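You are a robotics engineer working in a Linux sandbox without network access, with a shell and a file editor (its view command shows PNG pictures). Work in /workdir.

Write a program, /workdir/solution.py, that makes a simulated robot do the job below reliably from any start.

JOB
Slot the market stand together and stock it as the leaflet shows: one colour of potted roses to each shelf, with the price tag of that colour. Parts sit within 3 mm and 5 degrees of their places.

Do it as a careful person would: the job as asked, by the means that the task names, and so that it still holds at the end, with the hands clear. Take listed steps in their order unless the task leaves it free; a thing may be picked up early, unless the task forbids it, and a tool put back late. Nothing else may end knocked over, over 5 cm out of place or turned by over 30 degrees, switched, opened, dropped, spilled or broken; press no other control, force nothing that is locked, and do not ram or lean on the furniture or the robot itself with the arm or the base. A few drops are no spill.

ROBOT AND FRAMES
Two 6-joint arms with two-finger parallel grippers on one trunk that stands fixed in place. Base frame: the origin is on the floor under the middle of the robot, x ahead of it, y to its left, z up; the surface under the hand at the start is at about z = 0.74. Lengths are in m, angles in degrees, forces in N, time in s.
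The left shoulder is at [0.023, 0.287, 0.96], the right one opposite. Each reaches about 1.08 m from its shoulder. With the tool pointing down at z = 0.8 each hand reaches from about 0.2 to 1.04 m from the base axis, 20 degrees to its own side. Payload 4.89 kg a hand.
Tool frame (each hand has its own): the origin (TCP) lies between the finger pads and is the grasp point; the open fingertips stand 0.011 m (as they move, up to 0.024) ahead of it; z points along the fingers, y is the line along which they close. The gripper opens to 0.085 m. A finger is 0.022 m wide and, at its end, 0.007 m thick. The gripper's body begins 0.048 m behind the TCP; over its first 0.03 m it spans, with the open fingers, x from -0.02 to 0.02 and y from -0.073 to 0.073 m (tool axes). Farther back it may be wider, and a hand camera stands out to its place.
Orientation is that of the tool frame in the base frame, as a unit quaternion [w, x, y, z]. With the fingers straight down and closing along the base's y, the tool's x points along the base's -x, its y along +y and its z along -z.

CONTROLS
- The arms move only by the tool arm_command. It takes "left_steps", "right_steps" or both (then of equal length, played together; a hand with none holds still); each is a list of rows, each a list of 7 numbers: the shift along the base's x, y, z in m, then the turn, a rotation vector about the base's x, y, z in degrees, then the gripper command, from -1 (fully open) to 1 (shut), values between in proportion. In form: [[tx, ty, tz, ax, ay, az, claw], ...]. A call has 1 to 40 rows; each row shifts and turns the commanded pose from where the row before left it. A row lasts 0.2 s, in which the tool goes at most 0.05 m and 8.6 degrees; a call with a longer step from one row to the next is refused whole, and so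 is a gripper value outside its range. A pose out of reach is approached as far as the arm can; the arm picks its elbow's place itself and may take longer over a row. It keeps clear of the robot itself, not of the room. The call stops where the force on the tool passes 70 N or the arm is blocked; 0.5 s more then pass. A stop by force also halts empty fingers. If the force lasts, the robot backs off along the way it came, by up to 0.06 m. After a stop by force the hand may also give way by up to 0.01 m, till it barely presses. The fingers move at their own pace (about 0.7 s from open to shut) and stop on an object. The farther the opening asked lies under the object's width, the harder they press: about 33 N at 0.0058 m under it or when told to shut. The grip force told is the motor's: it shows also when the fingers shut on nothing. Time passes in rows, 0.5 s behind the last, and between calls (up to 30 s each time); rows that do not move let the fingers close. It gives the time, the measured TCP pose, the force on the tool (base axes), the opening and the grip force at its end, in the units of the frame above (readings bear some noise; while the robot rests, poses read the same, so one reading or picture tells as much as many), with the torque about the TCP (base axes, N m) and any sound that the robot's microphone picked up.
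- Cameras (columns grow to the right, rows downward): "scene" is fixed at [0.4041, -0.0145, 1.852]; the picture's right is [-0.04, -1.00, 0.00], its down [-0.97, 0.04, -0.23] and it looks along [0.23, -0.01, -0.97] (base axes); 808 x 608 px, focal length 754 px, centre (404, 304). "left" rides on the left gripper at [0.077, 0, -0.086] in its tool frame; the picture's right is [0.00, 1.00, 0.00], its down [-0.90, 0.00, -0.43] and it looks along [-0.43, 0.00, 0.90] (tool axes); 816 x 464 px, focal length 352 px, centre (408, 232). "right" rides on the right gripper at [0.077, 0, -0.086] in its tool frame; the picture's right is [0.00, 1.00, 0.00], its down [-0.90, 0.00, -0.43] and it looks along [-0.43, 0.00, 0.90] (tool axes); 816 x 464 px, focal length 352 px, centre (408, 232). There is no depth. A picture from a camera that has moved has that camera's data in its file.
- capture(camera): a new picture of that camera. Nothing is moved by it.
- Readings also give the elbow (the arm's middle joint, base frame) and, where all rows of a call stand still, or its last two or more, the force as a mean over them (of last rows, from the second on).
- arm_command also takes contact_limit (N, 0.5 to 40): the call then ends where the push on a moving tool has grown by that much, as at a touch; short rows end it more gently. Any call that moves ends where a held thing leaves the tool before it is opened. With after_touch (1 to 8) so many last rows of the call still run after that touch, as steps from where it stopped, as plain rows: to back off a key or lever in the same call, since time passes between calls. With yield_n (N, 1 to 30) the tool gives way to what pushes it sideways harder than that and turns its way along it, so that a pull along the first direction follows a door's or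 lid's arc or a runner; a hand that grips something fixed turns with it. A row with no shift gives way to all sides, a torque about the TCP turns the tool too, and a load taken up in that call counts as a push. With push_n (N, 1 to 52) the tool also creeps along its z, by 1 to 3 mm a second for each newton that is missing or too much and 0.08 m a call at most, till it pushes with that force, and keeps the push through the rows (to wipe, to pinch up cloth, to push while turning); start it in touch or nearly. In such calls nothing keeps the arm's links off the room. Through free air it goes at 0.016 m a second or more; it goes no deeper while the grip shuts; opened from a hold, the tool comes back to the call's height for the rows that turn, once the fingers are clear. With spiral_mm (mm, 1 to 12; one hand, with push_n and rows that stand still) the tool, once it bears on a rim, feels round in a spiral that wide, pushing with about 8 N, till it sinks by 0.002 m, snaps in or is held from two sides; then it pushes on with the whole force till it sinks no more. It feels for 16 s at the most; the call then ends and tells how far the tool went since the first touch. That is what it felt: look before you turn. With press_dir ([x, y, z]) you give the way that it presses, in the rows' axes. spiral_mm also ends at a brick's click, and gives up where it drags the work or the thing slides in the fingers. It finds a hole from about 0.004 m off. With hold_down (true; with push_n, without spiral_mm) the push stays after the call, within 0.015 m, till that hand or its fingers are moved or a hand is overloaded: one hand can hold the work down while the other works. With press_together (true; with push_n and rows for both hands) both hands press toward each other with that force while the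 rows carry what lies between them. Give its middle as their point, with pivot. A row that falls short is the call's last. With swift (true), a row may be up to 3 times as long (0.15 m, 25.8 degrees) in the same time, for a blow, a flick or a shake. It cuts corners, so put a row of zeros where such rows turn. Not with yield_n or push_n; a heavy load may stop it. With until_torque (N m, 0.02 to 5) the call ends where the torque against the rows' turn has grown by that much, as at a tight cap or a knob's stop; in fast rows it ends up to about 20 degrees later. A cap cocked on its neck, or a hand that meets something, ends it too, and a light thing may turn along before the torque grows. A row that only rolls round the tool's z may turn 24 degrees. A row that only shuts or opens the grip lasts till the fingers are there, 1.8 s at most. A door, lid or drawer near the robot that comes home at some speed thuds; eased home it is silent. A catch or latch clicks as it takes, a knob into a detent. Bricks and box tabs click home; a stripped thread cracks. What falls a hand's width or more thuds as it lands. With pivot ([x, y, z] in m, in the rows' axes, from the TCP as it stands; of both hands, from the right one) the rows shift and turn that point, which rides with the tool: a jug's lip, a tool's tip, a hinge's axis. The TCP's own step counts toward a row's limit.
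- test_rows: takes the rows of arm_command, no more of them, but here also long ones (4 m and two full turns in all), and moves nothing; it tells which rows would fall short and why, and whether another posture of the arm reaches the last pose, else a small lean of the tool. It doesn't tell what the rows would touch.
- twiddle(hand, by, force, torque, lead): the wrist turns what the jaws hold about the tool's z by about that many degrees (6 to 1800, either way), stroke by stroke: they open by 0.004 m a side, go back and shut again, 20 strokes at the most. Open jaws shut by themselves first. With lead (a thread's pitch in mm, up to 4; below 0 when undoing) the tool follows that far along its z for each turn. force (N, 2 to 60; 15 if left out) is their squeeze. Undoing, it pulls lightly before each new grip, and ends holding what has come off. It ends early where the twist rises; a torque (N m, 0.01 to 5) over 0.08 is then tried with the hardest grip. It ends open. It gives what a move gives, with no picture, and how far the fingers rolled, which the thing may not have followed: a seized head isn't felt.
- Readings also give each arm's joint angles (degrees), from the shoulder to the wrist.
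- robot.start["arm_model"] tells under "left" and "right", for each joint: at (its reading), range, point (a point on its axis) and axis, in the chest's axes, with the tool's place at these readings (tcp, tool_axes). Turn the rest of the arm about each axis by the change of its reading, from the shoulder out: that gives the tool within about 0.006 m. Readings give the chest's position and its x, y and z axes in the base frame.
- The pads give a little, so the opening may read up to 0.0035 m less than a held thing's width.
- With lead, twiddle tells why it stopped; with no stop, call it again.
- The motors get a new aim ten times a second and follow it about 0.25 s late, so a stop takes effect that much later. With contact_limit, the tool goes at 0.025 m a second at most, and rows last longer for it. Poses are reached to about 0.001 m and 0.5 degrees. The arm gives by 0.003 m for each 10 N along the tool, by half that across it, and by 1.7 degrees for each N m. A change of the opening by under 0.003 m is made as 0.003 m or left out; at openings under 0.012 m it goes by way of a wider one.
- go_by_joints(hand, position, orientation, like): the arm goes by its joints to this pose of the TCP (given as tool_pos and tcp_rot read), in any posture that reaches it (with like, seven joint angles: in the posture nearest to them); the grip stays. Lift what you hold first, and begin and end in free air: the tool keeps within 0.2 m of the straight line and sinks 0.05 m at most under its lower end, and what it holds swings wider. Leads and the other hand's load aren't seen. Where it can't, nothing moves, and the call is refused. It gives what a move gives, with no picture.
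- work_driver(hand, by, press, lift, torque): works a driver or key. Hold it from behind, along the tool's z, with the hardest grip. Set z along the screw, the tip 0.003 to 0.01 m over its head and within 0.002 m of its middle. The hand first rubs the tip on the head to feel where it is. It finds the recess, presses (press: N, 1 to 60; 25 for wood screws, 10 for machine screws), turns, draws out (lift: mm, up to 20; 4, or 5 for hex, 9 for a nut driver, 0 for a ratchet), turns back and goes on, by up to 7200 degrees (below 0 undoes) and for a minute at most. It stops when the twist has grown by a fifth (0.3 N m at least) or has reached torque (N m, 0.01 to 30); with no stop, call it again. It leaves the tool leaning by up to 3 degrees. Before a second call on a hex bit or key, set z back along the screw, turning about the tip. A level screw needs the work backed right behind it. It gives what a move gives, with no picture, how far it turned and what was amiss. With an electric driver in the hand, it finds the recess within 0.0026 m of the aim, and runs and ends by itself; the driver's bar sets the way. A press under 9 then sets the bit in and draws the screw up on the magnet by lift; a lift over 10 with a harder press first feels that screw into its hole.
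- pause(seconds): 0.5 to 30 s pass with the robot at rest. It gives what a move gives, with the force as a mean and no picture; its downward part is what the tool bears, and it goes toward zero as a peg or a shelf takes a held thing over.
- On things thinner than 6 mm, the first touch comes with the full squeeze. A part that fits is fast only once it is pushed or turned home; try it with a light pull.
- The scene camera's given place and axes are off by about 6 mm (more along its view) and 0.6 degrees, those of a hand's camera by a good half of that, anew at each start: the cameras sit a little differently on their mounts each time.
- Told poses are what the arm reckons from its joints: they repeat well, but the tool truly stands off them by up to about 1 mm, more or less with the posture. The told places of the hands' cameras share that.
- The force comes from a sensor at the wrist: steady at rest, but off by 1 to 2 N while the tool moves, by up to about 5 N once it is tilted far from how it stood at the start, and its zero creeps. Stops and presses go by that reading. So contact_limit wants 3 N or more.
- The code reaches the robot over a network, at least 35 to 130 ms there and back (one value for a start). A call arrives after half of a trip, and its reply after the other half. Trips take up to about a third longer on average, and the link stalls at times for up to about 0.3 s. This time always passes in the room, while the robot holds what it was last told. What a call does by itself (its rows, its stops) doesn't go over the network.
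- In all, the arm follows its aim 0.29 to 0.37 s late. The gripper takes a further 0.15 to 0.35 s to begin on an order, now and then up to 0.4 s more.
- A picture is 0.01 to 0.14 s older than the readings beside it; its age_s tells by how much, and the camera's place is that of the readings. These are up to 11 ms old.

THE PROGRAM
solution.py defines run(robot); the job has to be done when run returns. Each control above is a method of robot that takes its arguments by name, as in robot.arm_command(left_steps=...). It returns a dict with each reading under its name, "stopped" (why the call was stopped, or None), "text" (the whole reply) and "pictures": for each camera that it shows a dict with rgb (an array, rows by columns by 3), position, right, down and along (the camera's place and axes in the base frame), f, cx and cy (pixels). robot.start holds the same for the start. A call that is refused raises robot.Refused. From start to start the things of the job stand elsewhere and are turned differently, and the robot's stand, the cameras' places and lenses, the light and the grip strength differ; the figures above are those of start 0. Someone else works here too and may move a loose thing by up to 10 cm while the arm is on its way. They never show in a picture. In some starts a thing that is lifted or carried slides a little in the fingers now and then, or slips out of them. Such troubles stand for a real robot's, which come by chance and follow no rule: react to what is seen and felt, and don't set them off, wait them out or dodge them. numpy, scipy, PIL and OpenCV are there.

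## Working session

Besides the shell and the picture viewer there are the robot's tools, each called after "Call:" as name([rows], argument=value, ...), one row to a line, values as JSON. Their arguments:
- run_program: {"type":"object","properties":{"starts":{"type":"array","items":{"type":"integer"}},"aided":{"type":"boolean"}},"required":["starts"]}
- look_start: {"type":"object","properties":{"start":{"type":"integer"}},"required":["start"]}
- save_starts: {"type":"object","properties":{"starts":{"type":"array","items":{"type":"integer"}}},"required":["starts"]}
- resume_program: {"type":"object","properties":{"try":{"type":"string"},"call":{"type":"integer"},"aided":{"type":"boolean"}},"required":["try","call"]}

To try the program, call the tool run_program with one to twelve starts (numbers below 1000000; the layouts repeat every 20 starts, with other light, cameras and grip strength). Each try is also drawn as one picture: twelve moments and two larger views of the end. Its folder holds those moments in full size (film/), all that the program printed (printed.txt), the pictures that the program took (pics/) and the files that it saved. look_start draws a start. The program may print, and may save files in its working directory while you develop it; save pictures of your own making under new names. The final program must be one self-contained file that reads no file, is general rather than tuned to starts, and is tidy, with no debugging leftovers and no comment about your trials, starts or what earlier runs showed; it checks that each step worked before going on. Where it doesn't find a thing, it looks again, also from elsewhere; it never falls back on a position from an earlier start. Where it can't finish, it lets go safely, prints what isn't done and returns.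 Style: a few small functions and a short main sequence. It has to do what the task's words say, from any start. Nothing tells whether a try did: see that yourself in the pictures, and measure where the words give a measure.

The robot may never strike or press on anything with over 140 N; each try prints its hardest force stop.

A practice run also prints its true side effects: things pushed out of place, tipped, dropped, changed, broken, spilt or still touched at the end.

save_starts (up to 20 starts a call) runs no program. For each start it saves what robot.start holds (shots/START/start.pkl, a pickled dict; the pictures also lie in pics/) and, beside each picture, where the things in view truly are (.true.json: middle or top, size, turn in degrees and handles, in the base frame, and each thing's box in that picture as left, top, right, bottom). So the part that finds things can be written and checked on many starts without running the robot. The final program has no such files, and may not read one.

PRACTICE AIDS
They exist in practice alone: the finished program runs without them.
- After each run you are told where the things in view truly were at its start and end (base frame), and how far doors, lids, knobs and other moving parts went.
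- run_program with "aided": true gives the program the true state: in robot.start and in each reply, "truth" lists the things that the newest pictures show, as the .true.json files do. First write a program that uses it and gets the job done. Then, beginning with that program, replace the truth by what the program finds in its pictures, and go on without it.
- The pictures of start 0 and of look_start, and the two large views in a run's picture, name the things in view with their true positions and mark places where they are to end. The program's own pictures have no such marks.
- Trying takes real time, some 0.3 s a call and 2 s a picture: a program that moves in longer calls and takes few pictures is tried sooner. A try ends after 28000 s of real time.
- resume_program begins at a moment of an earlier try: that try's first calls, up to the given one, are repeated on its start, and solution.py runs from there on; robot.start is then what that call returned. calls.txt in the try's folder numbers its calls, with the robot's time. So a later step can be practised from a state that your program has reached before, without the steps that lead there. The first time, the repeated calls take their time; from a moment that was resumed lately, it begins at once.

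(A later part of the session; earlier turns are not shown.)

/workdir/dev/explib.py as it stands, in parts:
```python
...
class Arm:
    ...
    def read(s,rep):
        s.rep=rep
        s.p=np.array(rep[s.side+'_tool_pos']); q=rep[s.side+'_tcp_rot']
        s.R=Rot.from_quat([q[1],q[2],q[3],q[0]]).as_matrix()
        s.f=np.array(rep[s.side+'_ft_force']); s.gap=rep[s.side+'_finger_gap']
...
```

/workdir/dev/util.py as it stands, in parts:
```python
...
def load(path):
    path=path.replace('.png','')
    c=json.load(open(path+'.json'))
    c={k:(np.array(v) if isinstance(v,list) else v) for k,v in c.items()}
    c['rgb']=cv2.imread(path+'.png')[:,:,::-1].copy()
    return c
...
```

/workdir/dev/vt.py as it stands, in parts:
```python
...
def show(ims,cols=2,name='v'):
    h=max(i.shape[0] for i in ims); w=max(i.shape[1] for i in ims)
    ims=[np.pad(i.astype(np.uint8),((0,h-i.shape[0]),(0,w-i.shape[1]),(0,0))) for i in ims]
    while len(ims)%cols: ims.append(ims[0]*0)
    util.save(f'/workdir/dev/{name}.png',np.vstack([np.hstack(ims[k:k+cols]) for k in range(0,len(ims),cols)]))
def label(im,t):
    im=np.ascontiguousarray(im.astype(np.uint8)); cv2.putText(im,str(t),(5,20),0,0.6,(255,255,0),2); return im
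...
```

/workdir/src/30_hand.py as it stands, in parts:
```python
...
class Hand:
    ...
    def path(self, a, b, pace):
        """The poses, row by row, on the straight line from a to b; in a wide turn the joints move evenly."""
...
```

Call:
run_program(starts=[200,201,202,203,204,205,206,207,208,209,210,211])

```text
start 200: the program ran to its end; ended at 578 s after 298 calls; force stops 0; side effects: none; picture: runs/026_start200/film.png
truly, at the start (base frame, m): stand foot middle [0.692, -0.016, 0.749], turned -77.0 degrees; stepped side middle [0.682, -0.396, 0.837], turned -90.0 degrees; stepped side middle [0.681, -0.441, 0.837], turned -90.0 degrees; stand shelf middle [0.658, 0.406, 0.773], turned 5.0 degrees; potted rose middle [0.637, -0.282, 0.782], turned -90.0 degrees; potted rose middle [0.569, -0.22, 0.782], turned -90.0 degrees; potted rose middle [0.695, -0.359, 0.782], turned -25.0 degrees; price tag middle [0.786, -0.288, 0.767], turned -90.0 degrees; stand shelf middle [0.664, 0.334, 0.773], turned 5.0 degrees; potted rose middle [0.569, -0.344, 0.782], turned -90.0 degrees; potted rose middle [0.823, -0.432, 0.782], turned -74.0 degrees; potted rose middle [0.705, -0.283, 0.782], turned -90.0 degrees; price tag middle [0.786, -0.35, 0.767], turned -90.0 degrees; stand shelf middle [0.67, 0.261, 0.773], turned 5.0 degrees; potted rose middle [0.637, -0.22, 0.782], turned -90.0 degrees; potted rose middle [0.54, -0.273, 0.782], turned 35.0 degrees
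truly, at the end (base frame, m): stand foot middle [0.692, -0.016, 0.749], turned -77.0 degrees; stepped side middle [0.718, -0.123, 0.837], turned -77.0 degrees; stepped side middle [0.668, 0.091, 0.837], turned -77.0 degrees; stand shelf middle [0.631, -0.03, 0.787], turned -77.0 degrees; potted rose middle [0.639, -0.061, 0.796], turned -94.0 degrees; potted rose middle [0.615, 0.041, 0.796], turned -94.0 degrees; potted rose middle [0.627, -0.01, 0.796], turned -29.0 degrees; price tag middle [0.649, -0.106, 0.799], turned -77.0 degrees; stand shelf middle [0.729, -0.007, 0.859], turned -77.0 degrees; potted rose middle [0.663, 0.053, 0.832], turned -94.0 degrees; potted rose middle [0.676, 0.001, 0.832], turned -79.0 degrees; potted rose middle [0.688, -0.05, 0.832], turned -94.0 degrees; price tag middle [0.698, -0.095, 0.835], turned -77.0 degrees; stand shelf middle [0.68, -0.019, 0.823], turned -77.0 degrees; potted rose middle [0.725, 0.012, 0.868], turned -78.0 degrees; potted rose middle [0.736, -0.039, 0.868], turned 27.0 degrees

start 201: the program ran to its end; ended at 471 s after 194 calls; force stops 0; side effects: none; picture: runs/026_start201/film.png
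truly, at the start (base frame, m): stand foot middle [0.746, 0.061, 0.749], turned -172.0 degrees; stepped side middle [0.767, -0.358, 0.837], turned -86.0 degrees; stepped side middle [0.77, -0.402, 0.837], turned -86.0 degrees; stand shelf middle [0.725, 0.435, 0.773], turned 2.0 degrees; potted rose middle [0.714, -0.248, 0.782], turned -86.0 degrees; potted rose middle [0.773, -0.305, 0.782], turned -63.0 degrees; potted rose middle [0.897, -0.397, 0.782], turned 49.0 degrees; price tag middle [0.863, -0.242, 0.767], turned -86.0 degrees; stand shelf middle [0.728, 0.362, 0.773], turned 2.0 degrees; potted rose middle [0.71, -0.197, 0.782], turned -18.0 degrees; potted rose middle [0.763, -0.188, 0.782], turned -169.0 degrees; potted rose middle [0.63, -0.375, 0.782], turned 70.0 degrees; price tag middle [0.867, -0.304, 0.767], turned -86.0 degrees; stand shelf middle [0.731, 0.289, 0.773], turned 2.0 degrees; potted rose middle [0.652, -0.177, 0.782], turned -55.0 degrees; potted rose middle [0.617, -0.254, 0.782], turned -118.0 degrees
truly, at the end (base frame, m): stand foot middle [0.746, 0.061, 0.749], turned -172.0 degrees; stepped side middle [0.855, 0.077, 0.837], turned 8.0 degrees; stepped side middle [0.637, 0.046, 0.837], turned 8.0 degrees; stand shelf middle [0.755, -0.001, 0.787], turned 8.0 degrees; potted rose middle [0.714, -0.248, 0.782], turned -86.0 degrees; potted rose middle [0.773, -0.305, 0.782], turned -63.0 degrees; potted rose middle [0.897, -0.397, 0.782], turned 49.0 degrees; price tag middle [0.863, -0.242, 0.767], turned -86.0 degrees; stand shelf middle [0.747, 0.049, 0.823], turned 8.0 degrees; potted rose middle [0.71, -0.197, 0.782], turned -18.0 degrees; potted rose middle [0.763, -0.188, 0.782], turned -169.0 degrees; potted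 rose middle [0.63, -0.375, 0.782], turned 70.0 degrees; price tag middle [0.867, -0.304, 0.767], turned -86.0 degrees; stand shelf middle [0.74, 0.098, 0.859], turned 8.0 degrees; potted rose middle [0.652, -0.177, 0.782], turned -55.0 degrees; potted rose middle [0.617, -0.254, 0.782], turned -118.0 degrees
sign: it slipped out of the fingers
sign: it is out of reach
sign: it is out of reach
sign: it is out of reach
sign: it is out of reach
not done: sign
not done: purple rose
not done: purple tag
not done: purple rose
not done: purple rose
not done: red rose
not done: red tag
not done: red rose
not done: red rose
not done: yellow rose
not done: yellow tag
not done: yellow rose
not done: yellow rose

start 202: the program ran to its end; ended at 644 s after 305 calls; force stops 0; side effects: none; picture: runs/026_start202/film.png
truly, at the start (base frame, m): stand foot middle [0.693, 0.082, 0.749], turned -11.0 degrees; stepped side middle [0.711, -0.291, 0.837], turned -86.0 degrees; stepped side middle [0.714, -0.336, 0.837], turned -86.0 degrees; stand shelf middle [0.676, 0.478, 0.773], turned 2.0 degrees; potted rose middle [0.658, -0.181, 0.782], turned -86.0 degrees; potted rose middle [0.51, -0.333, 0.756], turned 89.0 degrees; potted rose middle [0.993, -0.285, 0.764], turned -19.0 degrees; price tag middle [0.807, -0.176, 0.767], turned -86.0 degrees; stand shelf middle [0.678, 0.405, 0.773], turned 2.0 degrees; potted rose middle [0.561, -0.257, 0.782], turned -1.0 degrees; potted rose middle [0.581, -0.13, 0.782], turned 173.0 degrees; potted rose middle [0.709, -0.125, 0.782], turned -158.0 degrees; price tag middle [0.811, -0.238, 0.767], turned -86.0 degrees; stand shelf middle [0.681, 0.332, 0.773], turned 2.0 degrees; potted rose middle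 [0.653, -0.119, 0.782], turned -86.0 degrees; potted rose middle [0.59, -0.186, 0.782], turned -86.0 degrees
truly, at the end (base frame, m): stand foot middle [0.693, 0.082, 0.749], turned -11.0 degrees; stepped side middle [0.801, 0.063, 0.837], turned -10.0 degrees; stepped side middle [0.585, 0.103, 0.837], turned -10.0 degrees; stand shelf middle [0.681, 0.021, 0.787], turned -10.0 degrees; potted rose middle [0.713, 0.015, 0.796], turned -78.0 degrees; potted rose middle [0.608, 0.035, 0.796], turned 24.0 degrees; potted rose middle [0.661, 0.024, 0.796], turned 3.0 degrees; price tag middle [0.758, 0.006, 0.799], turned -10.0 degrees; stand shelf middle [0.699, 0.119, 0.859], turned -10.0 degrees; potted rose middle [0.618, 0.084, 0.832], turned 6.0 degrees; potted rose middle [0.67, 0.074, 0.832], turned -180.0 degrees; potted rose middle [0.722, 0.065, 0.832], turned -152.0 degrees; price tag middle [0.768, 0.056, 0.835], turned -10.0 degrees; stand shelf middle [0.691, 0.07, 0.823], turned -10.0 degrees; potted rose middle [0.626, 0.133, 0.868], turned -62.0 degrees; potted rose middle [0.731, 0.113, 0.868], turned -79.0 degrees

start 203: the program ran to its end; ended at 557 s after 275 calls; force stops 0; side effects: none; picture: runs/026_start203/film.png
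truly, at the start (base frame, m): stand foot middle [0.759, -0.069, 0.749], turned -82.0 degrees; stepped side middle [0.732, -0.447, 0.837], turned -83.0 degrees; stepped side middle [0.737, -0.491, 0.837], turned -83.0 degrees; stand shelf middle [0.721, 0.326, 0.773], turned 2.0 degrees; potted rose middle [0.674, -0.34, 0.782], turned -83.0 degrees; potted rose middle [0.599, -0.286, 0.782], turned -83.0 degrees; potted rose middle [0.699, -0.283, 0.782], turned -1.0 degrees; price tag middle [0.822, -0.328, 0.767], turned -83.0 degrees; stand shelf middle [0.724, 0.253, 0.773], turned 2.0 degrees; potted rose middle [0.58, -0.421, 0.782], turned 166.0 degrees; potted rose middle [0.588, -0.482, 0.782], turned 98.0 degrees; potted rose middle [0.741, -0.332, 0.782], turned -83.0 degrees; price tag middle [0.83, -0.389, 0.767], turned -83.0 degrees; stand shelf middle [0.727, 0.18, 0.773], turned 2.0 degrees; potted rose middle [0.752, -0.265, 0.782], turned 73.0 degrees; potted rose middle [0.576, -0.349, 0.782], turned -161.0 degrees
truly, at the end (base frame, m): stand foot middle [0.759, -0.069, 0.749], turned -82.0 degrees; stepped side middle [0.745, 0.04, 0.837], turned -82.0 degrees; stepped side middle [0.776, -0.178, 0.837], turned -82.0 degrees; stand shelf middle [0.797, -0.064, 0.859], turned -82.0 degrees; potted rose middle [0.688, -0.004, 0.796], turned -72.0 degrees; potted rose middle [0.703, -0.109, 0.796], turned -72.0 degrees; potted rose middle [0.695, -0.057, 0.796], turned -10.0 degrees; price tag middle [0.709, -0.155, 0.799], turned -83.0 degrees; stand shelf middle [0.698, -0.078, 0.787], turned -82.0 degrees; potted rose middle [0.745, -0.05, 0.832], turned 176.0 degrees; potted rose middle [0.737, 0.002, 0.832], turned 109.0 degrees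; potted rose middle [0.752, -0.102, 0.832], turned -71.0 degrees; price tag middle [0.758, -0.148, 0.835], turned -83.0 degrees; stand shelf middle [0.747, -0.071, 0.823], turned -82.0 degrees; potted rose middle [0.787, 0.01, 0.868], turned 42.0 degrees; potted rose middle [0.801, -0.095, 0.868], turned -155.0 degrees

start 204: the program ran to its end; ended at 638 s after 320 calls; force stops 0; side effects: none; picture: runs/026_start204/film.png
truly, at the start (base frame, m): stand foot middle [0.644, -0.039, 0.749], turned 5.0 degrees; stepped side middle [0.654, -0.453, 0.837], turned -87.0 degrees; stepped side middle [0.657, -0.498, 0.837], turned -87.0 degrees; stand shelf middle [0.614, 0.327, 0.773], turned 0.0 degrees; potted rose middle [0.623, -0.409, 0.782], turned 63.0 degrees; potted rose middle [0.459, -0.331, 0.756], turned -87.0 degrees; potted rose middle [0.69, -0.371, 0.782], turned -7.0 degrees; price tag middle [0.752, -0.339, 0.767], turned -87.0 degrees; stand shelf middle [0.614, 0.254, 0.773], turned 0.0 degrees; potted rose middle [0.543, -0.286, 0.782], turned 55.0 degrees; potted rose middle [0.667, -0.277, 0.782], turned -87.0 degrees; potted rose middle [0.521, -0.448, 0.782], turned 143.0 degrees; price tag middle [0.756, -0.401, 0.767], turned -87.0 degrees; stand shelf middle [0.615, 0.181, 0.773], turned 0.0 degrees; potted rose middle [0.599, -0.281, 0.782], turned -87.0 degrees; potted rose middle [0.598, -0.351, 0.782], turned 36.0 degrees
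truly, at the end (base frame, m): stand foot middle [0.644, -0.039, 0.749], turned 5.0 degrees; stepped side middle [0.534, -0.047, 0.837], turned 5.0 degrees; stepped side middle [0.753, -0.029, 0.837], turned 5.0 degrees; stand shelf middle [0.641, -0.001, 0.859], turned 5.0 degrees; potted rose middle [0.681, -0.098, 0.796], turned 66.0 degrees; potted rose middle [0.575, -0.107, 0.796], turned -74.0 degrees; potted rose middle [0.628, -0.103, 0.796], turned -5.0 degrees; price tag middle [0.727, -0.094, 0.799], turned 4.0 degrees; stand shelf middle [0.649, -0.101, 0.787], turned 5.0 degrees; potted rose middle [0.624, -0.052, 0.832], turned 61.0 degrees; potted rose middle [0.677, -0.048, 0.832], turned -81.0 degrees; potted rose middle [0.572, -0.056, 0.832], turned 151.0 degrees; price tag middle [0.722, -0.044, 0.835], turned 5.0 degrees; stand shelf middle [0.645, -0.051, 0.823], turned 5.0 degrees; potted rose middle [0.568, -0.007, 0.868], turned -118.0 degrees; potted rose middle [0.673, 0.002, 0.868], turned 38.0 degrees

start 205: the program ran to its end; ended at 632 s after 326 calls; force stops 0; side effects: none; picture: runs/026_start205/film.png
truly, at the start (base frame, m): stand foot middle [0.702, -0.032, 0.749], turned -91.0 degrees; stepped side middle [0.667, -0.384, 0.837], turned -91.0 degrees; stepped side middle [0.666, -0.429, 0.837], turned -91.0 degrees; stand shelf middle [0.683, 0.384, 0.773], turned -4.0 degrees; potted rose middle [0.796, -0.406, 0.782], turned 55.0 degrees; potted rose middle [0.557, -0.207, 0.782], turned -91.0 degrees; potted rose middle [0.691, -0.333, 0.782], turned -91.0 degrees; price tag middle [0.773, -0.277, 0.767], turned -91.0 degrees; stand shelf middle [0.678, 0.311, 0.773], turned -4.0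 degrees; potted rose middle [0.521, -0.342, 0.782], turned 76.0 degrees; potted rose middle [0.693, -0.209, 0.782], turned -91.0 degrees; potted rose middle [0.692, -0.271, 0.782], turned -91.0 degrees; price tag middle [0.772, -0.339, 0.767], turned -91.0 degrees; stand shelf middle [0.673, 0.238, 0.773], turned -4.0 degrees; potted rose middle [0.542, -0.426, 0.782], turned 70.0 degrees; potted rose middle [0.556, -0.269, 0.782], turned -91.0 degrees
truly, at the end (base frame, m): stand foot middle [0.702, -0.032, 0.749], turned -91.0 degrees; stepped side middle [0.701, -0.142, 0.837], turned -91.0 degrees; stepped side middle [0.704, 0.078, 0.837], turned -91.0 degrees; stand shelf middle [0.69, -0.032, 0.823], turned -91.0 degrees; potted rose middle [0.64, -0.01, 0.796], turned 56.0 degrees; potted rose middle [0.64, -0.063, 0.796], turned -92.0 degrees; potted rose middle [0.641, 0.043, 0.796], turned -83.0 degrees; price tag middle [0.639, -0.11, 0.799], turned -91.0 degrees; stand shelf middle [0.74, -0.033, 0.859], turned -91.0 degrees; potted rose middle [0.691, -0.011, 0.832], turned 78.0 degrees; potted rose middle [0.691, 0.042, 0.832], turned -147.0 degrees; potted rose middle [0.689, -0.064, 0.832], turned -92.0 degrees; price tag middle [0.689, -0.11, 0.835], turned -91.0 degrees; stand shelf middle [0.64, -0.032, 0.787], turned -91.0 degrees; potted rose middle [0.741, 0.041, 0.868], turned 70.0 degrees; potted rose middle [0.74, -0.012, 0.868], turned -92.0 degrees
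yellow rose: it is not where it was

start 206: the program ran to its end; ended at 593 s after 305 calls; force stops 0; side effects: none; picture: runs/026_start206/film.png
truly, at the start (base frame, m): stand foot middle [0.672, -0.022, 0.749], turned -84.0 degrees; stepped side middle [0.635, -0.404, 0.837], turned -85.0 degrees; stepped side middle [0.639, -0.449, 0.837], turned -85.0 degrees; stand shelf middle [0.615, 0.404, 0.773], turned 5.0 degrees; potted rose middle [0.514, -0.447, 0.782], turned -77.0 degrees; potted rose middle [0.586, -0.285, 0.782], turned 90.0 degrees; potted rose middle [0.769, -0.416, 0.782], turned 116.0 degrees; price tag middle [0.729, -0.287, 0.767], turned -85.0 degrees; stand shelf middle [0.621, 0.332, 0.773], turned 5.0 degrees; potted rose middle [0.509, -0.398, 0.782], turned -80.0 degrees; potted rose middle [0.642, -0.228, 0.782], turned -85.0 degrees; potted rose middle [0.648, -0.289, 0.782], turned -85.0 degrees; price tag middle [0.735, -0.348, 0.767], turned -85.0 degrees; stand shelf middle [0.627, 0.259, 0.773], turned 5.0 degrees; potted rose middle [0.574, -0.234, 0.782], turned -85.0 degrees; potted rose middle [0.477, -0.273, 0.782], turned 178.0 degrees
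truly, at the end (base frame, m): stand foot middle [0.672, -0.022, 0.749], turned -84.0 degrees; stepped side middle [0.684, -0.131, 0.837], turned -84.0 degrees; stepped side middle [0.662, 0.088, 0.837], turned -84.0 degrees; stand shelf middle [0.611, -0.028, 0.787], turned -84.0 degrees; potted rose middle [0.603, 0.046, 0.796], turned -73.0 degrees; potted rose middle [0.614, -0.059, 0.796], turned 96.0 degrees; potted rose middle [0.609, -0.006, 0.796], turned 123.0 degrees; price tag middle [0.619, -0.105, 0.799], turned -84.0 degrees; stand shelf middle [0.71, -0.018, 0.859], turned -84.0 degrees; potted rose middle [0.653, 0.051, 0.832], turned -38.0 degrees; potted rose middle [0.658, -0.002, 0.832], turned -77.0 degrees; potted rose middle [0.664, -0.055, 0.832], turned -77.0 degrees; price tag middle [0.668, -0.1, 0.835], turned -84.0 degrees; stand shelf middle [0.66, -0.023, 0.823], turned -84.0 degrees; potted rose middle [0.703, 0.056, 0.868], turned -45.0 degrees; potted rose middle [0.713, -0.049, 0.868], turned -178.0 degrees

start 207: the program ran to its end; ended at 585 s after 308 calls; force stops 0; side effects: none; picture: runs/026_start207/film.png
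truly, at the start (base frame, m): stand foot middle [0.649, -0.011, 0.749], turned -84.0 degrees; stepped side middle [0.668, -0.389, 0.837], turned -89.0 degrees; stepped side middle [0.669, -0.434, 0.837], turned -89.0 degrees; stand shelf middle [0.641, 0.388, 0.773], turned -4.0 degrees; potted rose middle [0.615, -0.307, 0.782], turned -14.0 degrees; potted rose middle [0.543, -0.23, 0.782], turned 1.0 degrees; potted rose middle [0.803, -0.442, 0.782], turned -7.0 degrees; price tag middle [0.77, -0.278, 0.767], turned -89.0 degrees; stand shelf middle [0.636, 0.315, 0.773], turned -4.0 degrees; potted rose middle [0.694, -0.342, 0.782], turned 173.0 degrees; potted rose middle [0.687, -0.213, 0.782], turned -89.0 degrees; potted rose middle [0.671, -0.28, 0.782], turned 94.0 degrees; price tag middle [0.771, -0.34, 0.767], turned -89.0 degrees; stand shelf middle [0.631, 0.243, 0.773], turned -4.0 degrees; potted rose middle [0.619, -0.215, 0.782], turned -89.0 degrees; potted rose middle [0.553, -0.278, 0.782], turned -89.0 degrees
truly, at the end (base frame, m): stand foot middle [0.649, -0.011, 0.749], turned -84.0 degrees; stepped side middle [0.663, -0.121, 0.837], turned -84.0 degrees; stepped side middle [0.638, 0.098, 0.837], turned -84.0 degrees; stand shelf middle [0.588, -0.018, 0.787], turned -84.0 degrees; potted rose middle [0.58, 0.055, 0.796], turned -27.0 degrees; potted rose middle [0.592, -0.05, 0.796], turned 7.0 degrees; potted rose middle [0.586, 0.003, 0.796], turned -5.0 degrees; price tag middle [0.596, -0.095, 0.799], turned -84.0 degrees; stand shelf middle [0.638, -0.013, 0.823], turned -84.0 degrees; potted rose middle [0.63, 0.06, 0.832], turned 175.0 degrees; potted rose middle [0.641, -0.045, 0.832], turned -82.0 degrees; potted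 rose middle [0.635, 0.008, 0.832], turned 107.0 degrees; price tag middle [0.646, -0.09, 0.835], turned -83.0 degrees; stand shelf middle [0.687, -0.007, 0.859], turned -84.0 degrees; potted rose middle [0.691, -0.039, 0.868], turned -82.0 degrees; potted rose middle [0.679, 0.067, 0.868], turned -50.0 degrees
yellow rose: it is not where it was

start 208: the program ran to its end; ended at 566 s after 281 calls; force stops 0; side effects: none; picture: runs/026_start208/film.png
truly, at the start (base frame, m): stand foot middle [0.706, 0.061, 0.749], turned 180.0 degrees; stepped side middle [0.675, -0.336, 0.837], turned -90.0 degrees; stepped side middle [0.675, -0.381, 0.837], turned -90.0 degrees; stand shelf middle [0.674, 0.448, 0.773], turned 1.0 degrees; potted rose middle [0.63, -0.223, 0.782], turned -90.0 degrees; potted rose middle [0.542, -0.148, 0.782], turned -125.0 degrees; potted rose middle [0.799, -0.363, 0.782], turned -88.0 degrees; price tag middle [0.779, -0.228, 0.767], turned -90.0 degrees; stand shelf middle [0.675, 0.375, 0.773], turned 1.0 degrees; potted rose middle [0.577, -0.302, 0.782], turned -87.0 degrees; potted rose middle [0.698, -0.161, 0.782], turned -90.0 degrees; potted rose middle [0.698, -0.223, 0.782], turned -90.0 degrees; price tag middle [0.779, -0.29, 0.767], turned -90.0 degrees; stand shelf middle [0.677, 0.302, 0.773], turned 1.0 degrees; potted rose middle [0.611, -0.164, 0.782], turned 2.0 degrees; potted rose middle [0.536, -0.231, 0.782], turned 58.0 degrees
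truly, at the end (base frame, m): stand foot middle [0.706, 0.06, 0.749], turned 180.0 degrees; stepped side middle [0.816, 0.061, 0.837], turned 0.0 degrees; stepped side middle [0.596, 0.062, 0.837], turned 0.0 degrees; stand shelf middle [0.706, -0.002, 0.787], turned 0.0 degrees; potted rose middle [0.684, -0.001, 0.796], turned -90.0 degrees; potted rose middle [0.737, -0.001, 0.796], turned -124.0 degrees; potted rose middle [0.632, -0.001, 0.796], turned -87.0 degrees; price tag middle [0.784, -0.002, 0.799], turned 0.0 degrees; stand shelf middle [0.707, 0.098, 0.859], turned 0.0 degrees; potted rose middle [0.632, 0.049, 0.832], turned -86.0 degrees; potted rose middle [0.738, 0.048, 0.832], turned -90.0 degrees; potted rose middle [0.685, 0.049, 0.832], turned -91.0 degrees; price tag middle [0.784, 0.048, 0.835], turned 0.0 degrees; stand shelf middle [0.706, 0.048, 0.823], turned 0.0 degrees; potted rose middle [0.738, 0.097, 0.868], turned 3.0 degrees; potted rose middle [0.686, 0.098, 0.868], turned 56.0 degrees

start 209: the program ran to its end; ended at 3219 s after 1763 calls; force stops 0; side effects: none; picture: runs/026_start209/film.png
truly, at the start (base frame, m): stand foot middle [0.733, -0.066, 0.749], turned -85.0 degrees; stepped side middle [0.676, -0.445, 0.837], turned -90.0 degrees; stepped side middle [0.676, -0.49, 0.837], turned -90.0 degrees; stand shelf middle [0.657, 0.325, 0.773], turned 3.0 degrees; potted rose middle [0.631, -0.332, 0.782], turned -90.0 degrees; potted rose middle [0.55, -0.287, 0.782], turned -71.0 degrees; potted rose middle [0.699, -0.394, 0.782], turned -90.0 degrees; price tag middle [0.78, -0.337, 0.767], turned -90.0 degrees; stand shelf middle [0.661, 0.252, 0.773], turned 3.0 degrees; potted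 rose middle [0.57, -0.352, 0.782], turned -92.0 degrees; potted rose middle [0.701, -0.256, 0.782], turned -11.0 degrees; potted rose middle [0.699, -0.332, 0.782], turned -90.0 degrees; price tag middle [0.78, -0.399, 0.767], turned -90.0 degrees; stand shelf middle [0.665, 0.179, 0.773], turned 3.0 degrees; potted rose middle [0.631, -0.27, 0.782], turned -90.0 degrees; potted rose middle [0.535, -0.489, 0.782], turned 138.0 degrees
truly, at the end (base frame, m): stand foot middle [0.733, -0.066, 0.749], turned -85.0 degrees; stepped side middle [0.725, 0.044, 0.837], turned -85.0 degrees; stepped side middle [0.743, -0.175, 0.837], turned -85.0 degrees; stand shelf middle [0.771, -0.062, 0.859], turned -85.0 degrees; potted rose middle [0.669, -0.05, 0.796], turned 4.0 degrees; potted rose middle [0.55, -0.287, 0.782], turned -71.0 degrees; potted rose middle [0.666, 0.003, 0.796], turned -29.0 degrees; price tag middle [0.678, -0.149, 0.799], turned -85.0 degrees; stand shelf middle [0.671, -0.071, 0.787], turned -85.0 degrees; potted rose middle [0.724, -0.098, 0.832], turned -88.0 degrees; potted rose middle [0.72, -0.045, 0.832], turned -28.0 degrees; potted rose middle [0.715, 0.007, 0.832], turned -119.0 degrees; price tag middle [0.728, -0.145, 0.835], turned -85.0 degrees; stand shelf middle [0.721, -0.067, 0.823], turned -85.0 degrees; potted rose middle [0.774, -0.094, 0.868], turned -85.0 degrees; potted rose middle [0.77, -0.042, 0.868], turned 150.0 degrees
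purple tag: it is not to be seen
purple tag: it is not to be seen
purple tag: it is not to be seen
purple tag: it is not to be seen
purple tag: it is not to be seen
yellow rose: it is not where it was
yellow rose: it is not where it was
yellow rose: it is not where it was
yellow rose: it is not where it was
yellow rose: it is not where it was
yellow tag: it is not to be seen
yellow tag: it is not to be seen
yellow tag: it is not to be seen
yellow tag: it is not to be seen
yellow tag: it is not to be seen
yellow rose: it is not where it was
yellow rose: it is not where it was
yellow rose: it is not where it was
yellow rose: it is not where it was
yellow rose: it is not where it was
yellow rose: it is not where it was
yellow rose: it is not where it was
yellow rose: it does not sit in its place
purple tag: it is not to be seen
purple tag: it is not to be seen
purple tag: it is not to be seen
purple tag: it is not where it was
purple tag: it does not sit in its place
yellow rose: it is not where it was
yellow rose: it is not where it was
yellow rose: it is not where it was
yellow rose: it is not where it was
yellow rose: it is not where it was
yellow tag: it is not to be seen
yellow tag: it is not where it was
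yellow tag: it is not to be seen
yellow tag: it is not to be seen
yellow tag: it does not sit in its place
not done: purple tag
not done: yellow rose
not done: yellow tag

start 210: the program ran to its end; ended at 569 s after 287 calls; force stops 0; side effects: none; picture: runs/026_start210/film.png
truly, at the start (base frame, m): stand foot middle [0.691, 0.082, 0.749], turned -88.0 degrees; stepped side middle [0.708, -0.3, 0.837], turned -83.0 degrees; stepped side middle [0.713, -0.345, 0.837], turned -83.0 degrees; stand shelf middle [0.677, 0.483, 0.773], turned -4.0 degrees; potted rose middle [0.66, -0.234, 0.782], turned 54.0 degrees; potted rose middle [0.551, -0.194, 0.782], turned -118.0 degrees; potted rose middle [0.739, -0.224, 0.782], turned -63.0 degrees; price tag middle [0.799, -0.181, 0.767], turned -83.0 degrees; stand shelf middle [0.673, 0.41, 0.773], turned -4.0 degrees; potted rose middle [0.59, -0.263, 0.782], turned -83.0 degrees; potted rose middle [0.718, -0.172, 0.782], turned -65.0 degrees; potted rose middle [0.567, -0.338, 0.782], turned 114.0 degrees; price tag middle [0.806, -0.242, 0.767], turned -83.0 degrees; stand shelf middle [0.668, 0.337, 0.773], turned -4.0 degrees; potted rose middle [0.56, -0.131, 0.782], turned -59.0 degrees; potted rose middle [0.602, -0.182, 0.782], turned 8.0 degrees
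truly, at the end (base frame, m): stand foot middle [0.692, 0.081, 0.749], turned -88.0 degrees; stepped side middle [0.69, 0.192, 0.837], turned -88.0 degrees; stepped side middle [0.696, -0.029, 0.837], turned -88.0 degrees; stand shelf middle [0.68, 0.081, 0.823], turned -89.0 degrees; potted rose middle [0.629, 0.101, 0.796], turned 58.0 degrees; potted rose middle [0.628, 0.154, 0.796], turned -118.0 degrees; potted rose middle [0.631, 0.048, 0.796], turned -60.0 degrees; price tag middle [0.632, 0.002, 0.799], turned -89.0 degrees; stand shelf middle [0.73, 0.083, 0.859], turned -89.0 degrees; potted rose middle [0.679, 0.102, 0.832], turned -78.0 degrees; potted rose middle [0.678, 0.155, 0.832], turned -47.0 degrees; potted rose middle [0.681, 0.05, 0.832], turned 117.0 degrees; price tag middle [0.682, 0.003, 0.835], turned -89.0 degrees; stand shelf middle [0.629, 0.08, 0.787], turned -88.0 degrees; potted rose middle [0.729, 0.103, 0.868], turned -55.0 degrees; potted rose middle [0.727, 0.156, 0.868], turned 13.0 degrees

start 211: the program ran to its end; ended at 609 s after 303 calls; force stops 0; side effects: none; picture: runs/026_start211/film.png
truly, at the start (base frame, m): stand foot middle [0.767, -0.121, 0.749], turned -92.0 degrees; stepped side middle [0.76, -0.491, 0.837], turned -88.0 degrees; stepped side middle [0.761, -0.536, 0.837], turned -88.0 degrees; stand shelf middle [0.712, 0.307, 0.773], turned 5.0 degrees; potted rose middle [0.697, -0.368, 0.782], turned 56.0 degrees; potted rose middle [0.642, -0.319, 0.782], turned -88.0 degrees; potted rose middle [0.618, -0.522, 0.782], turned -50.0 degrees; price tag middle [0.861, -0.38, 0.767], turned -88.0 degrees; stand shelf middle [0.718, 0.234, 0.773], turned 5.0 degrees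; potted rose middle [0.793, -0.392, 0.782], turned -143.0 degrees; potted rose middle [0.778, -0.315, 0.782], turned -88.0 degrees; potted rose middle [0.566, -0.336, 0.756], turned 95.0 degrees; price tag middle [0.862, -0.442, 0.767], turned -88.0 degrees; stand shelf middle [0.725, 0.162, 0.773], turned 5.0 degrees; potted rose middle [0.71, -0.317, 0.782], turned -88.0 degrees; potted rose middle [0.632, -0.396, 0.782], turned 6.0 degrees
truly, at the end (base frame, m): stand foot middle [0.767, -0.121, 0.749], turned -92.0 degrees; stepped side middle [0.765, -0.231, 0.837], turned -92.0 degrees; stepped side middle [0.771, -0.011, 0.837], turned -91.0 degrees; stand shelf middle [0.805, -0.122, 0.859], turned -91.0 degrees; potted rose middle [0.705, -0.151, 0.796], turned 55.0 degrees; potted rose middle [0.707, -0.045, 0.796], turned -90.0 degrees; potted rose middle [0.706, -0.098, 0.796], turned -54.0 degrees; price tag middle [0.703, -0.197, 0.799], turned -92.0 degrees; stand shelf middle [0.755, -0.121, 0.823], turned -92.0 degrees; potted rose middle [0.754, -0.153, 0.832], turned -148.0 degrees; potted rose middle [0.757, -0.1, 0.832], turned -35.0 degrees; potted rose middle [0.757, -0.046, 0.832], turned -137.0 degrees; price tag middle [0.753, -0.199, 0.835], turned -91.0 degrees; stand shelf middle [0.705, -0.119, 0.787], turned -92.0 degrees; potted rose middle [0.807, -0.048, 0.868], turned -125.0 degrees; potted rose middle [0.804, -0.154, 0.868], turned 8.0 degrees
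```

View /workdir/runs/026_start201/film.png

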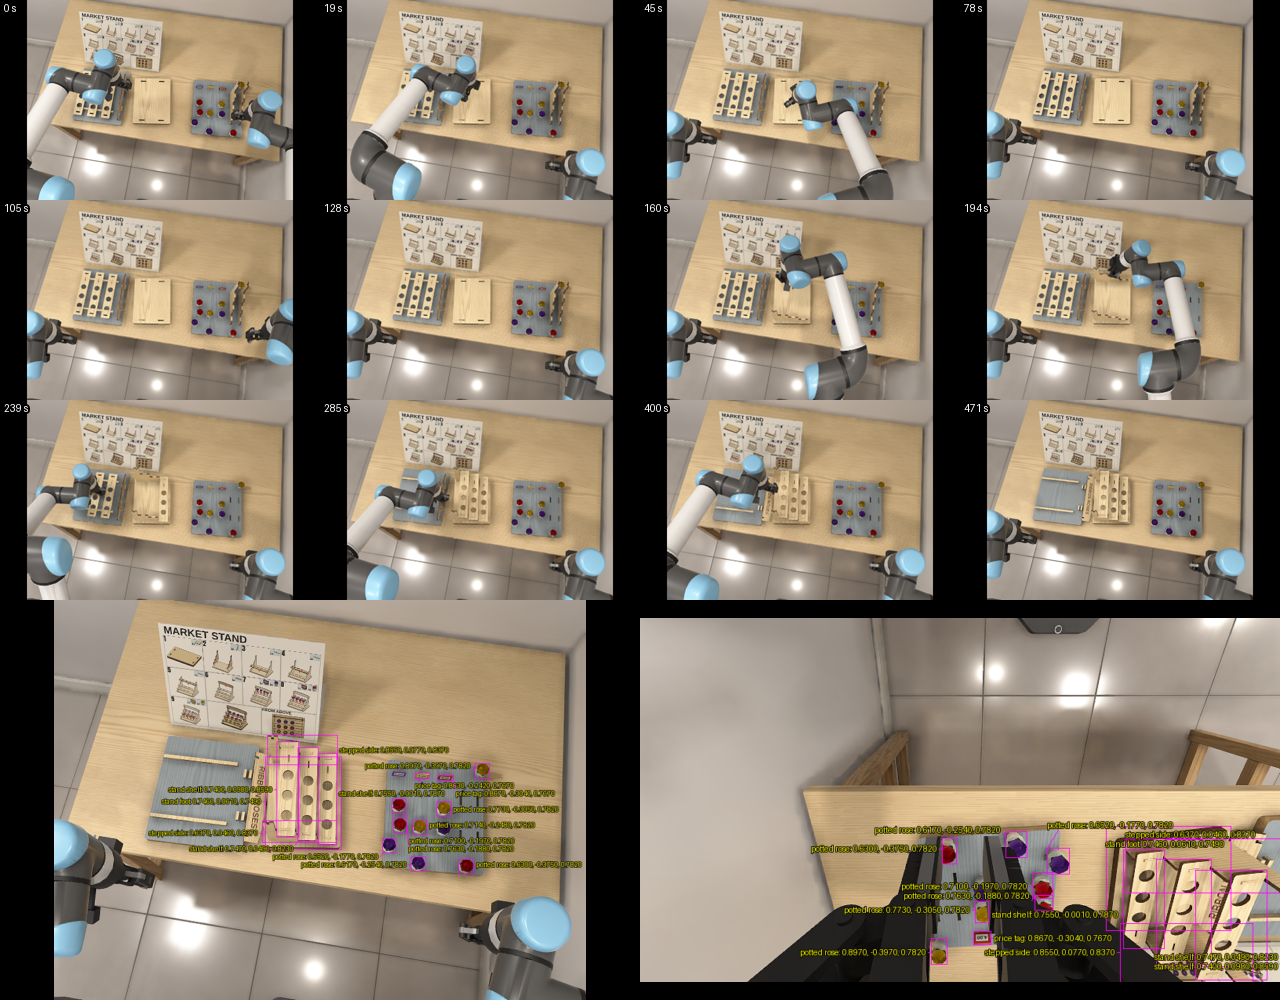

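View /workdir/runs/026_start209/film.png

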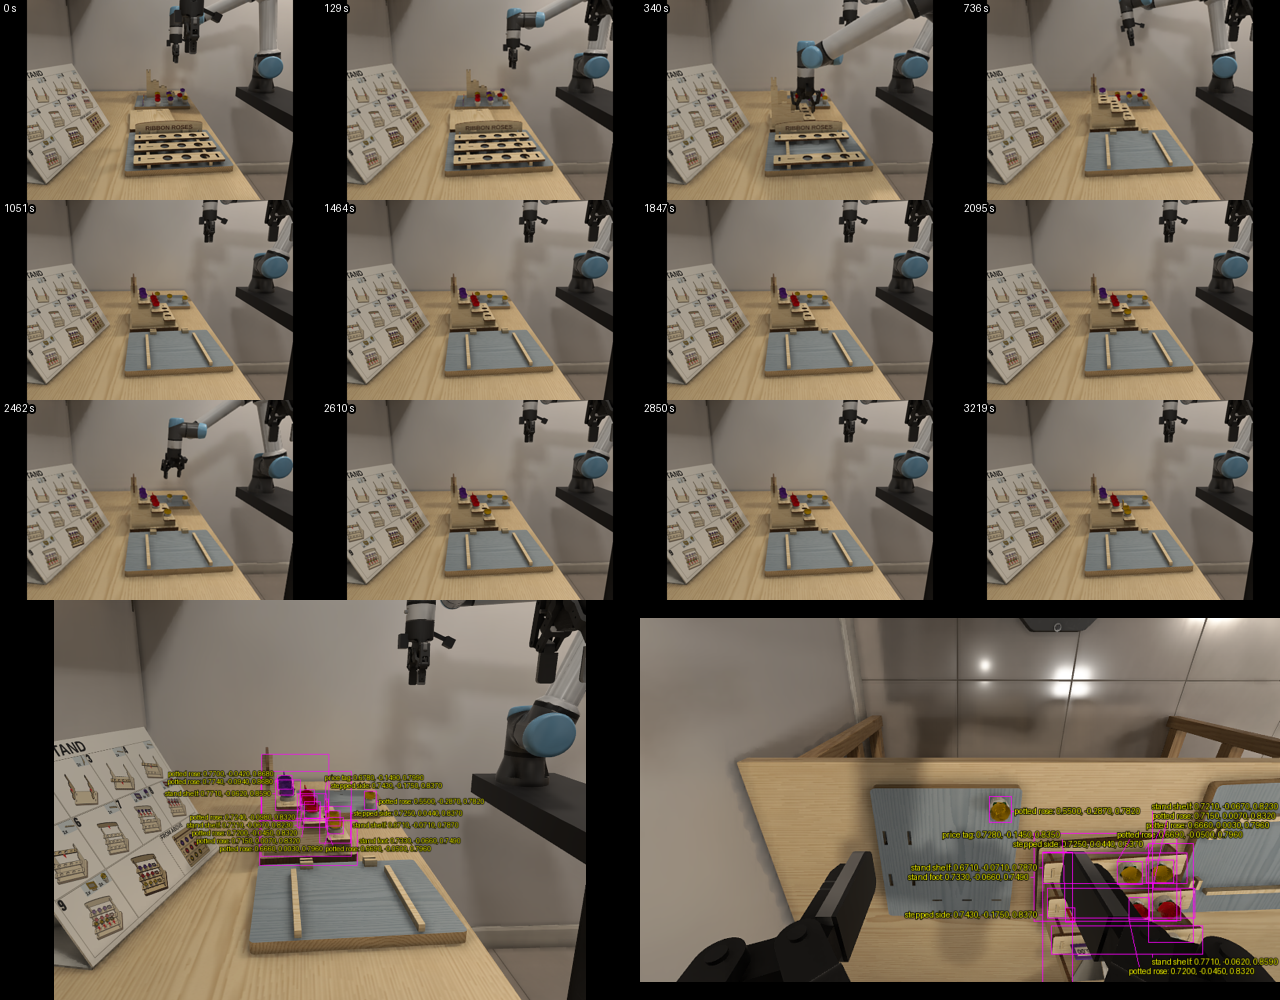

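```bash
cd /workdir; cp -r src /tmp/src_026; cp solution.py /tmp/solution_026.py; ls runs/026_start209 runs/026_start209/pics | head -30; ls runs/026_start209/pics | wc -l; head -20 runs/026_start209/calls.txt; cat dev/vt.py
```

```text
runs/026_start209:
calls.txt
film
film.png
pics
printed.txt
solution.py

runs/026_start209/pics:
000_left.json
000_left.png
000_right.json
000_right.png
000_scene.json
000_scene.png
003_left.json
003_left.png
006_left.json
006_left.png
008_left.json
008_left.png
011_left.json
011_left.png
013_left.json
013_left.png
016_left.json
016_left.png
019_left.json
019_left.png
021_left.json
1590
1 2.0 s arm_command
2 3.5 s arm_command
3 3.6 s capture
4 5.6 s arm_command
5 5.7 s capture
6 7.4 s arm_command
7 7.5 s capture
8 11.0 s arm_command
9 11.0 s capture
10 14.6 s arm_command
11 14.7 s capture
12 18.4 s arm_command
13 18.5 s capture
14 23.9 s arm_command
15 24.0 s capture
16 27.8 s arm_command
17 27.8 s capture
18 32.8 s arm_command
19 34.5 s arm_command
20 34.6 s capture
import sys,glob,json,os,pickle,time
sys.path.insert(0,'/workdir/dev')
import util
for f in sorted(glob.glob('/workdir/src/*.py')): exec(compile(open(f).read(),f,'exec'))
np.set_printoptions(precision=2,suppress=True,linewidth=170)
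def mkview(path,lens,gap=0.085,tcp=None):
    c=util.load(path)
    if 'scene' in path: return View(c)
    told=shift(*c['position']); told[:3,:3]=Rotation.from_matrix(np.column_stack([c['right'],c['down'],c['along']])).as_matrix()
    return View(c,lens,(told@inv(CAMERA_MOUNT))[:3,3] if tcp is None else tcp,gap)
def truth(s):
    th={}
    for c in ['scene','left','right']:
        for t in json.load(open(f'/workdir/shots/{s%20}/pics/000_{c}.true.json'))['things']: th[(t['name'],tuple(t['centre']))]=t
    return list(th.values())
def mm6(T): return as_six(T)*[1e3,1e3,1e3,1,1,1]
def xyzh(T): return np.r_[T[:3,3]*1e3,heading(T)]
def draw(view,items,scale=2,others=(),mask=True):
    im=view.rgb.clip(0,255).astype(np.uint8).copy()
    if mask: im[view.free==0]=im[view.free==0]//2+np.array([0,50,0],np.uint8)
    im=cv2.resize(im,None,fx=scale,fy=scale,interpolation=cv2.INTER_CUBIC)
    for part,T in items:
        pts,pix,ac,sg=visible_edges(view,part,T,'wood',[o for o in list(items)+list(others) if o[1] is not T and hasattr(o[0],'hides')])
        for p,s in zip(pix,sg):
            q=((p+0.5)*scale-0.5).round().astype(int)
            if np.abs(q).max()<1e5: cv2.circle(im,tuple(map(int,q)),1,{1:(0,255,0),-1:(255,0,255),0:(0,255,255)}[int(s)],-1)
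    return im
def pics(run,cam): return sorted(p for p in glob.glob(f'/workdir/runs/{run}/pics/*_{cam}.png'))
def orth(v,T,xr,yr,res,ax=(0,1),w=0):
    xs=np.arange(xr[0],xr[1],res); ys=np.arange(yr[1],yr[0],-res)
    P=np.full((len(ys),len(xs),3),float(w)); P[...,ax[0]]=xs[None]; P[...,ax[1]]=ys[:,None]
    uv=v.project(apply(T,P)).astype(np.float32)
    return cv2.remap(v.rgb,uv,None,cv2.INTER_CUBIC).clip(0,255).astype(np.uint8)
def blobs(im,xr,yr,res,thr,lo=20,hi=1000):
    g=im.astype(float).mean(2); m=(g<thr).astype(np.uint8)
    n,lab,st,cen=cv2.connectedComponentsWithStats(m)
    return [np.round([(xr[0]+cen[i,0]*res)*1e3,(yr[1]-cen[i,1]*res)*1e3,st[i,2]*res*1e3,st[i,3]*res*1e3],1) for i in range(1,n) if lo*1e-6<st[i,4]*res*res<hi*1e-6]
LS=(3.5,3.5,7,.4,.4,.4)
def edge_offsets(acc,views,part,T,others=(),reach=2):
    """per outline segment: how far (mm) the seen edge lies outside the model's"""
    for v in views:
        pts,pix,ac,st=match_edges(v,part,T,'wood',others,reach)
        if not len(pts): continue
        uv=(pts@part.basis.T)
        e=part.ends-part.starts; d=uv[:,None,:2]-part.starts
        s=np.clip((d*e).sum(2)/(e*e).sum(1),0,1); seg=np.linalg.norm(d-s[...,None]*e,axis=2).argmin(1)
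        n=np.c_[unit(e)[:,1],-unit(e)[:,0],np.zeros(len(e))][seg]@part.basis
        p0=v.project(apply(T,pts)); g=((v.project(apply(T,pts+MM*n))-p0)*ac).sum(1); r=((pix-p0)*ac).sum(1)
        onface=np.abs(uv[:,2,None]-part.depths).min(1)<1e-6
        for k,a,b,c,o in zip(seg,r,g,st,onface):
            if c>0.05 and abs(b)>0.5 and o: acc.setdefault(k,[]).append(a/b)
def report(acc,part,minlen=2.5):
    for k in sorted(acc):
        a,b=part.starts[k]*1e3,part.ends[k]*1e3
        if np.linalg.norm(a-b)>minlen and len(acc[k])>3: print(f'({a[0]:.1f},{a[1]:.1f})-({b[0]:.1f},{b[1]:.1f}) {np.median(acc[k]):+.2f} n{len(acc[k])}',end=' | ')
    print()
def caps(run): return pickle.load(open(f'/workdir/runs/{run}/caps.pkl','rb'))
def picpath(run,c):
    ps=sorted(glob.glob(f"/workdir/runs/{run}/pics/*_{c['cam']}.png"),key=lambda p:int(os.path.basename(p).split('_')[0]))
    n=sum(d['cam']==c['cam'] for d in caps(run))
    return ps[len(ps)-n+c['k']-1]
def state(run,n=10**9):
    ps=sorted((int(p.split('_')[-1][:-4]),p) for p in glob.glob(f'/workdir/runs/{run}/state_*.pkl'))
    return pickle.load(open(([p for k,p in ps if k<=n] or [ps[0][1]])[-1],'rb'))
def cap(run,n):
    c=[c for c in caps(run) if c['n']==n][0]
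    v=mkview(picpath(run,c),state(run)['hands'][c['cam']=='right'][0],c['gap'],c.get('tcp')); v.truth=c['truth']; v.n=n; v.cam=c['cam']
    return v
def show(ims,cols=2,name='v'):
    h=max(i.shape[0] for i in ims); w=max(i.shape[1] for i in ims)
    ims=[np.pad(i.astype(np.uint8),((0,h-i.shape[0]),(0,w-i.shape[1]),(0,0))) for i in ims]
    while len(ims)%cols: ims.append(ims[0]*0)
    util.save(f'/workdir/dev/{name}.png',np.vstack([np.hstack(ims[k:k+cols]) for k in range(0,len(ims),cols)]))
def label(im,t):
    im=np.ascontiguousarray(im.astype(np.uint8)); cv2.putText(im,str(t),(5,20),0,0.6,(255,255,0),2); return im
def heading(T): return np.degrees(np.arctan2(T[1, 0], T[0, 0]))

class FakeRobot:
    class Refused(Exception): pass
    def __init__(s,n): s.start=pickle.load(open(f'/workdir/shots/{n%20}/start.pkl','rb'))
def mkroom(run,n):
    room=Room(FakeRobot(int(run.split('start')[1]))); st=state(run,n); kinds={k.name:k for k in KINDS}
    room.stand=st['stand']; room.built=[(FRAME+STOCK)[i] for i in st['built']]; room.loose={kinds[n]:v for n,v in st['loose'].items()}
    room.vacant.update(zip((ROSE,TAG,SIDE,SHELF,SIGN),st['vacant'])); room.snags=st['snags']; room.headroom=LOW
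    for h,(lens,claw,bound,aim,ch) in zip(room.hands,st['hands']):
        h.lens[:]=lens; h.claw=claw; h.bound=bound; h.aim=aim; h.chain.__dict__.update(ch)
    return room
```

```bash
cd /workdir; cat > dev/t60.py <<'E'
exec(open('/workdir/dev/vt.py').read())
def allpics(run,cam=None):
    ps=[p for p in glob.glob(f'/workdir/runs/{run}/pics/*.png') if cam is None or cam in p]
    return sorted(ps,key=lambda p:int(os.path.basename(p).split('_')[0]))
if __name__=='__main__':
    ps=allpics('026_start209')
    print([os.path.basename(p)[:-4] for p in ps[:40]])
    r=[p for p in ps if 'right' in p]
    show([label(util.load(p)['rgb'],os.path.basename(p)) for p in (r[1],r[2],r[3],r[5])]+[label(util.load(p)['rgb'],os.path.basename(p)) for p in (ps[5],allpics('026_start208','right')[2])])
E
python3 dev/t60.py
```

```text
['000_scene', '000_left', '000_right', '003_left', '006_left', '008_left', '011_left', '013_left', '016_left', '019_left', '021_left', '025_right', '027_right', '030_right', '032_right', '035_right', '037_right', '040_right', '042_right', '045_scene', '047_right', '050_right', '052_right', '055_right', '057_right', '060_right', '062_right', '065_right', '067_right', '070_right', '073_right', '075_right', '078_right', '080_right', '083_right', '086_right', '088_right', '090_right', '092_right', '095_right']
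```

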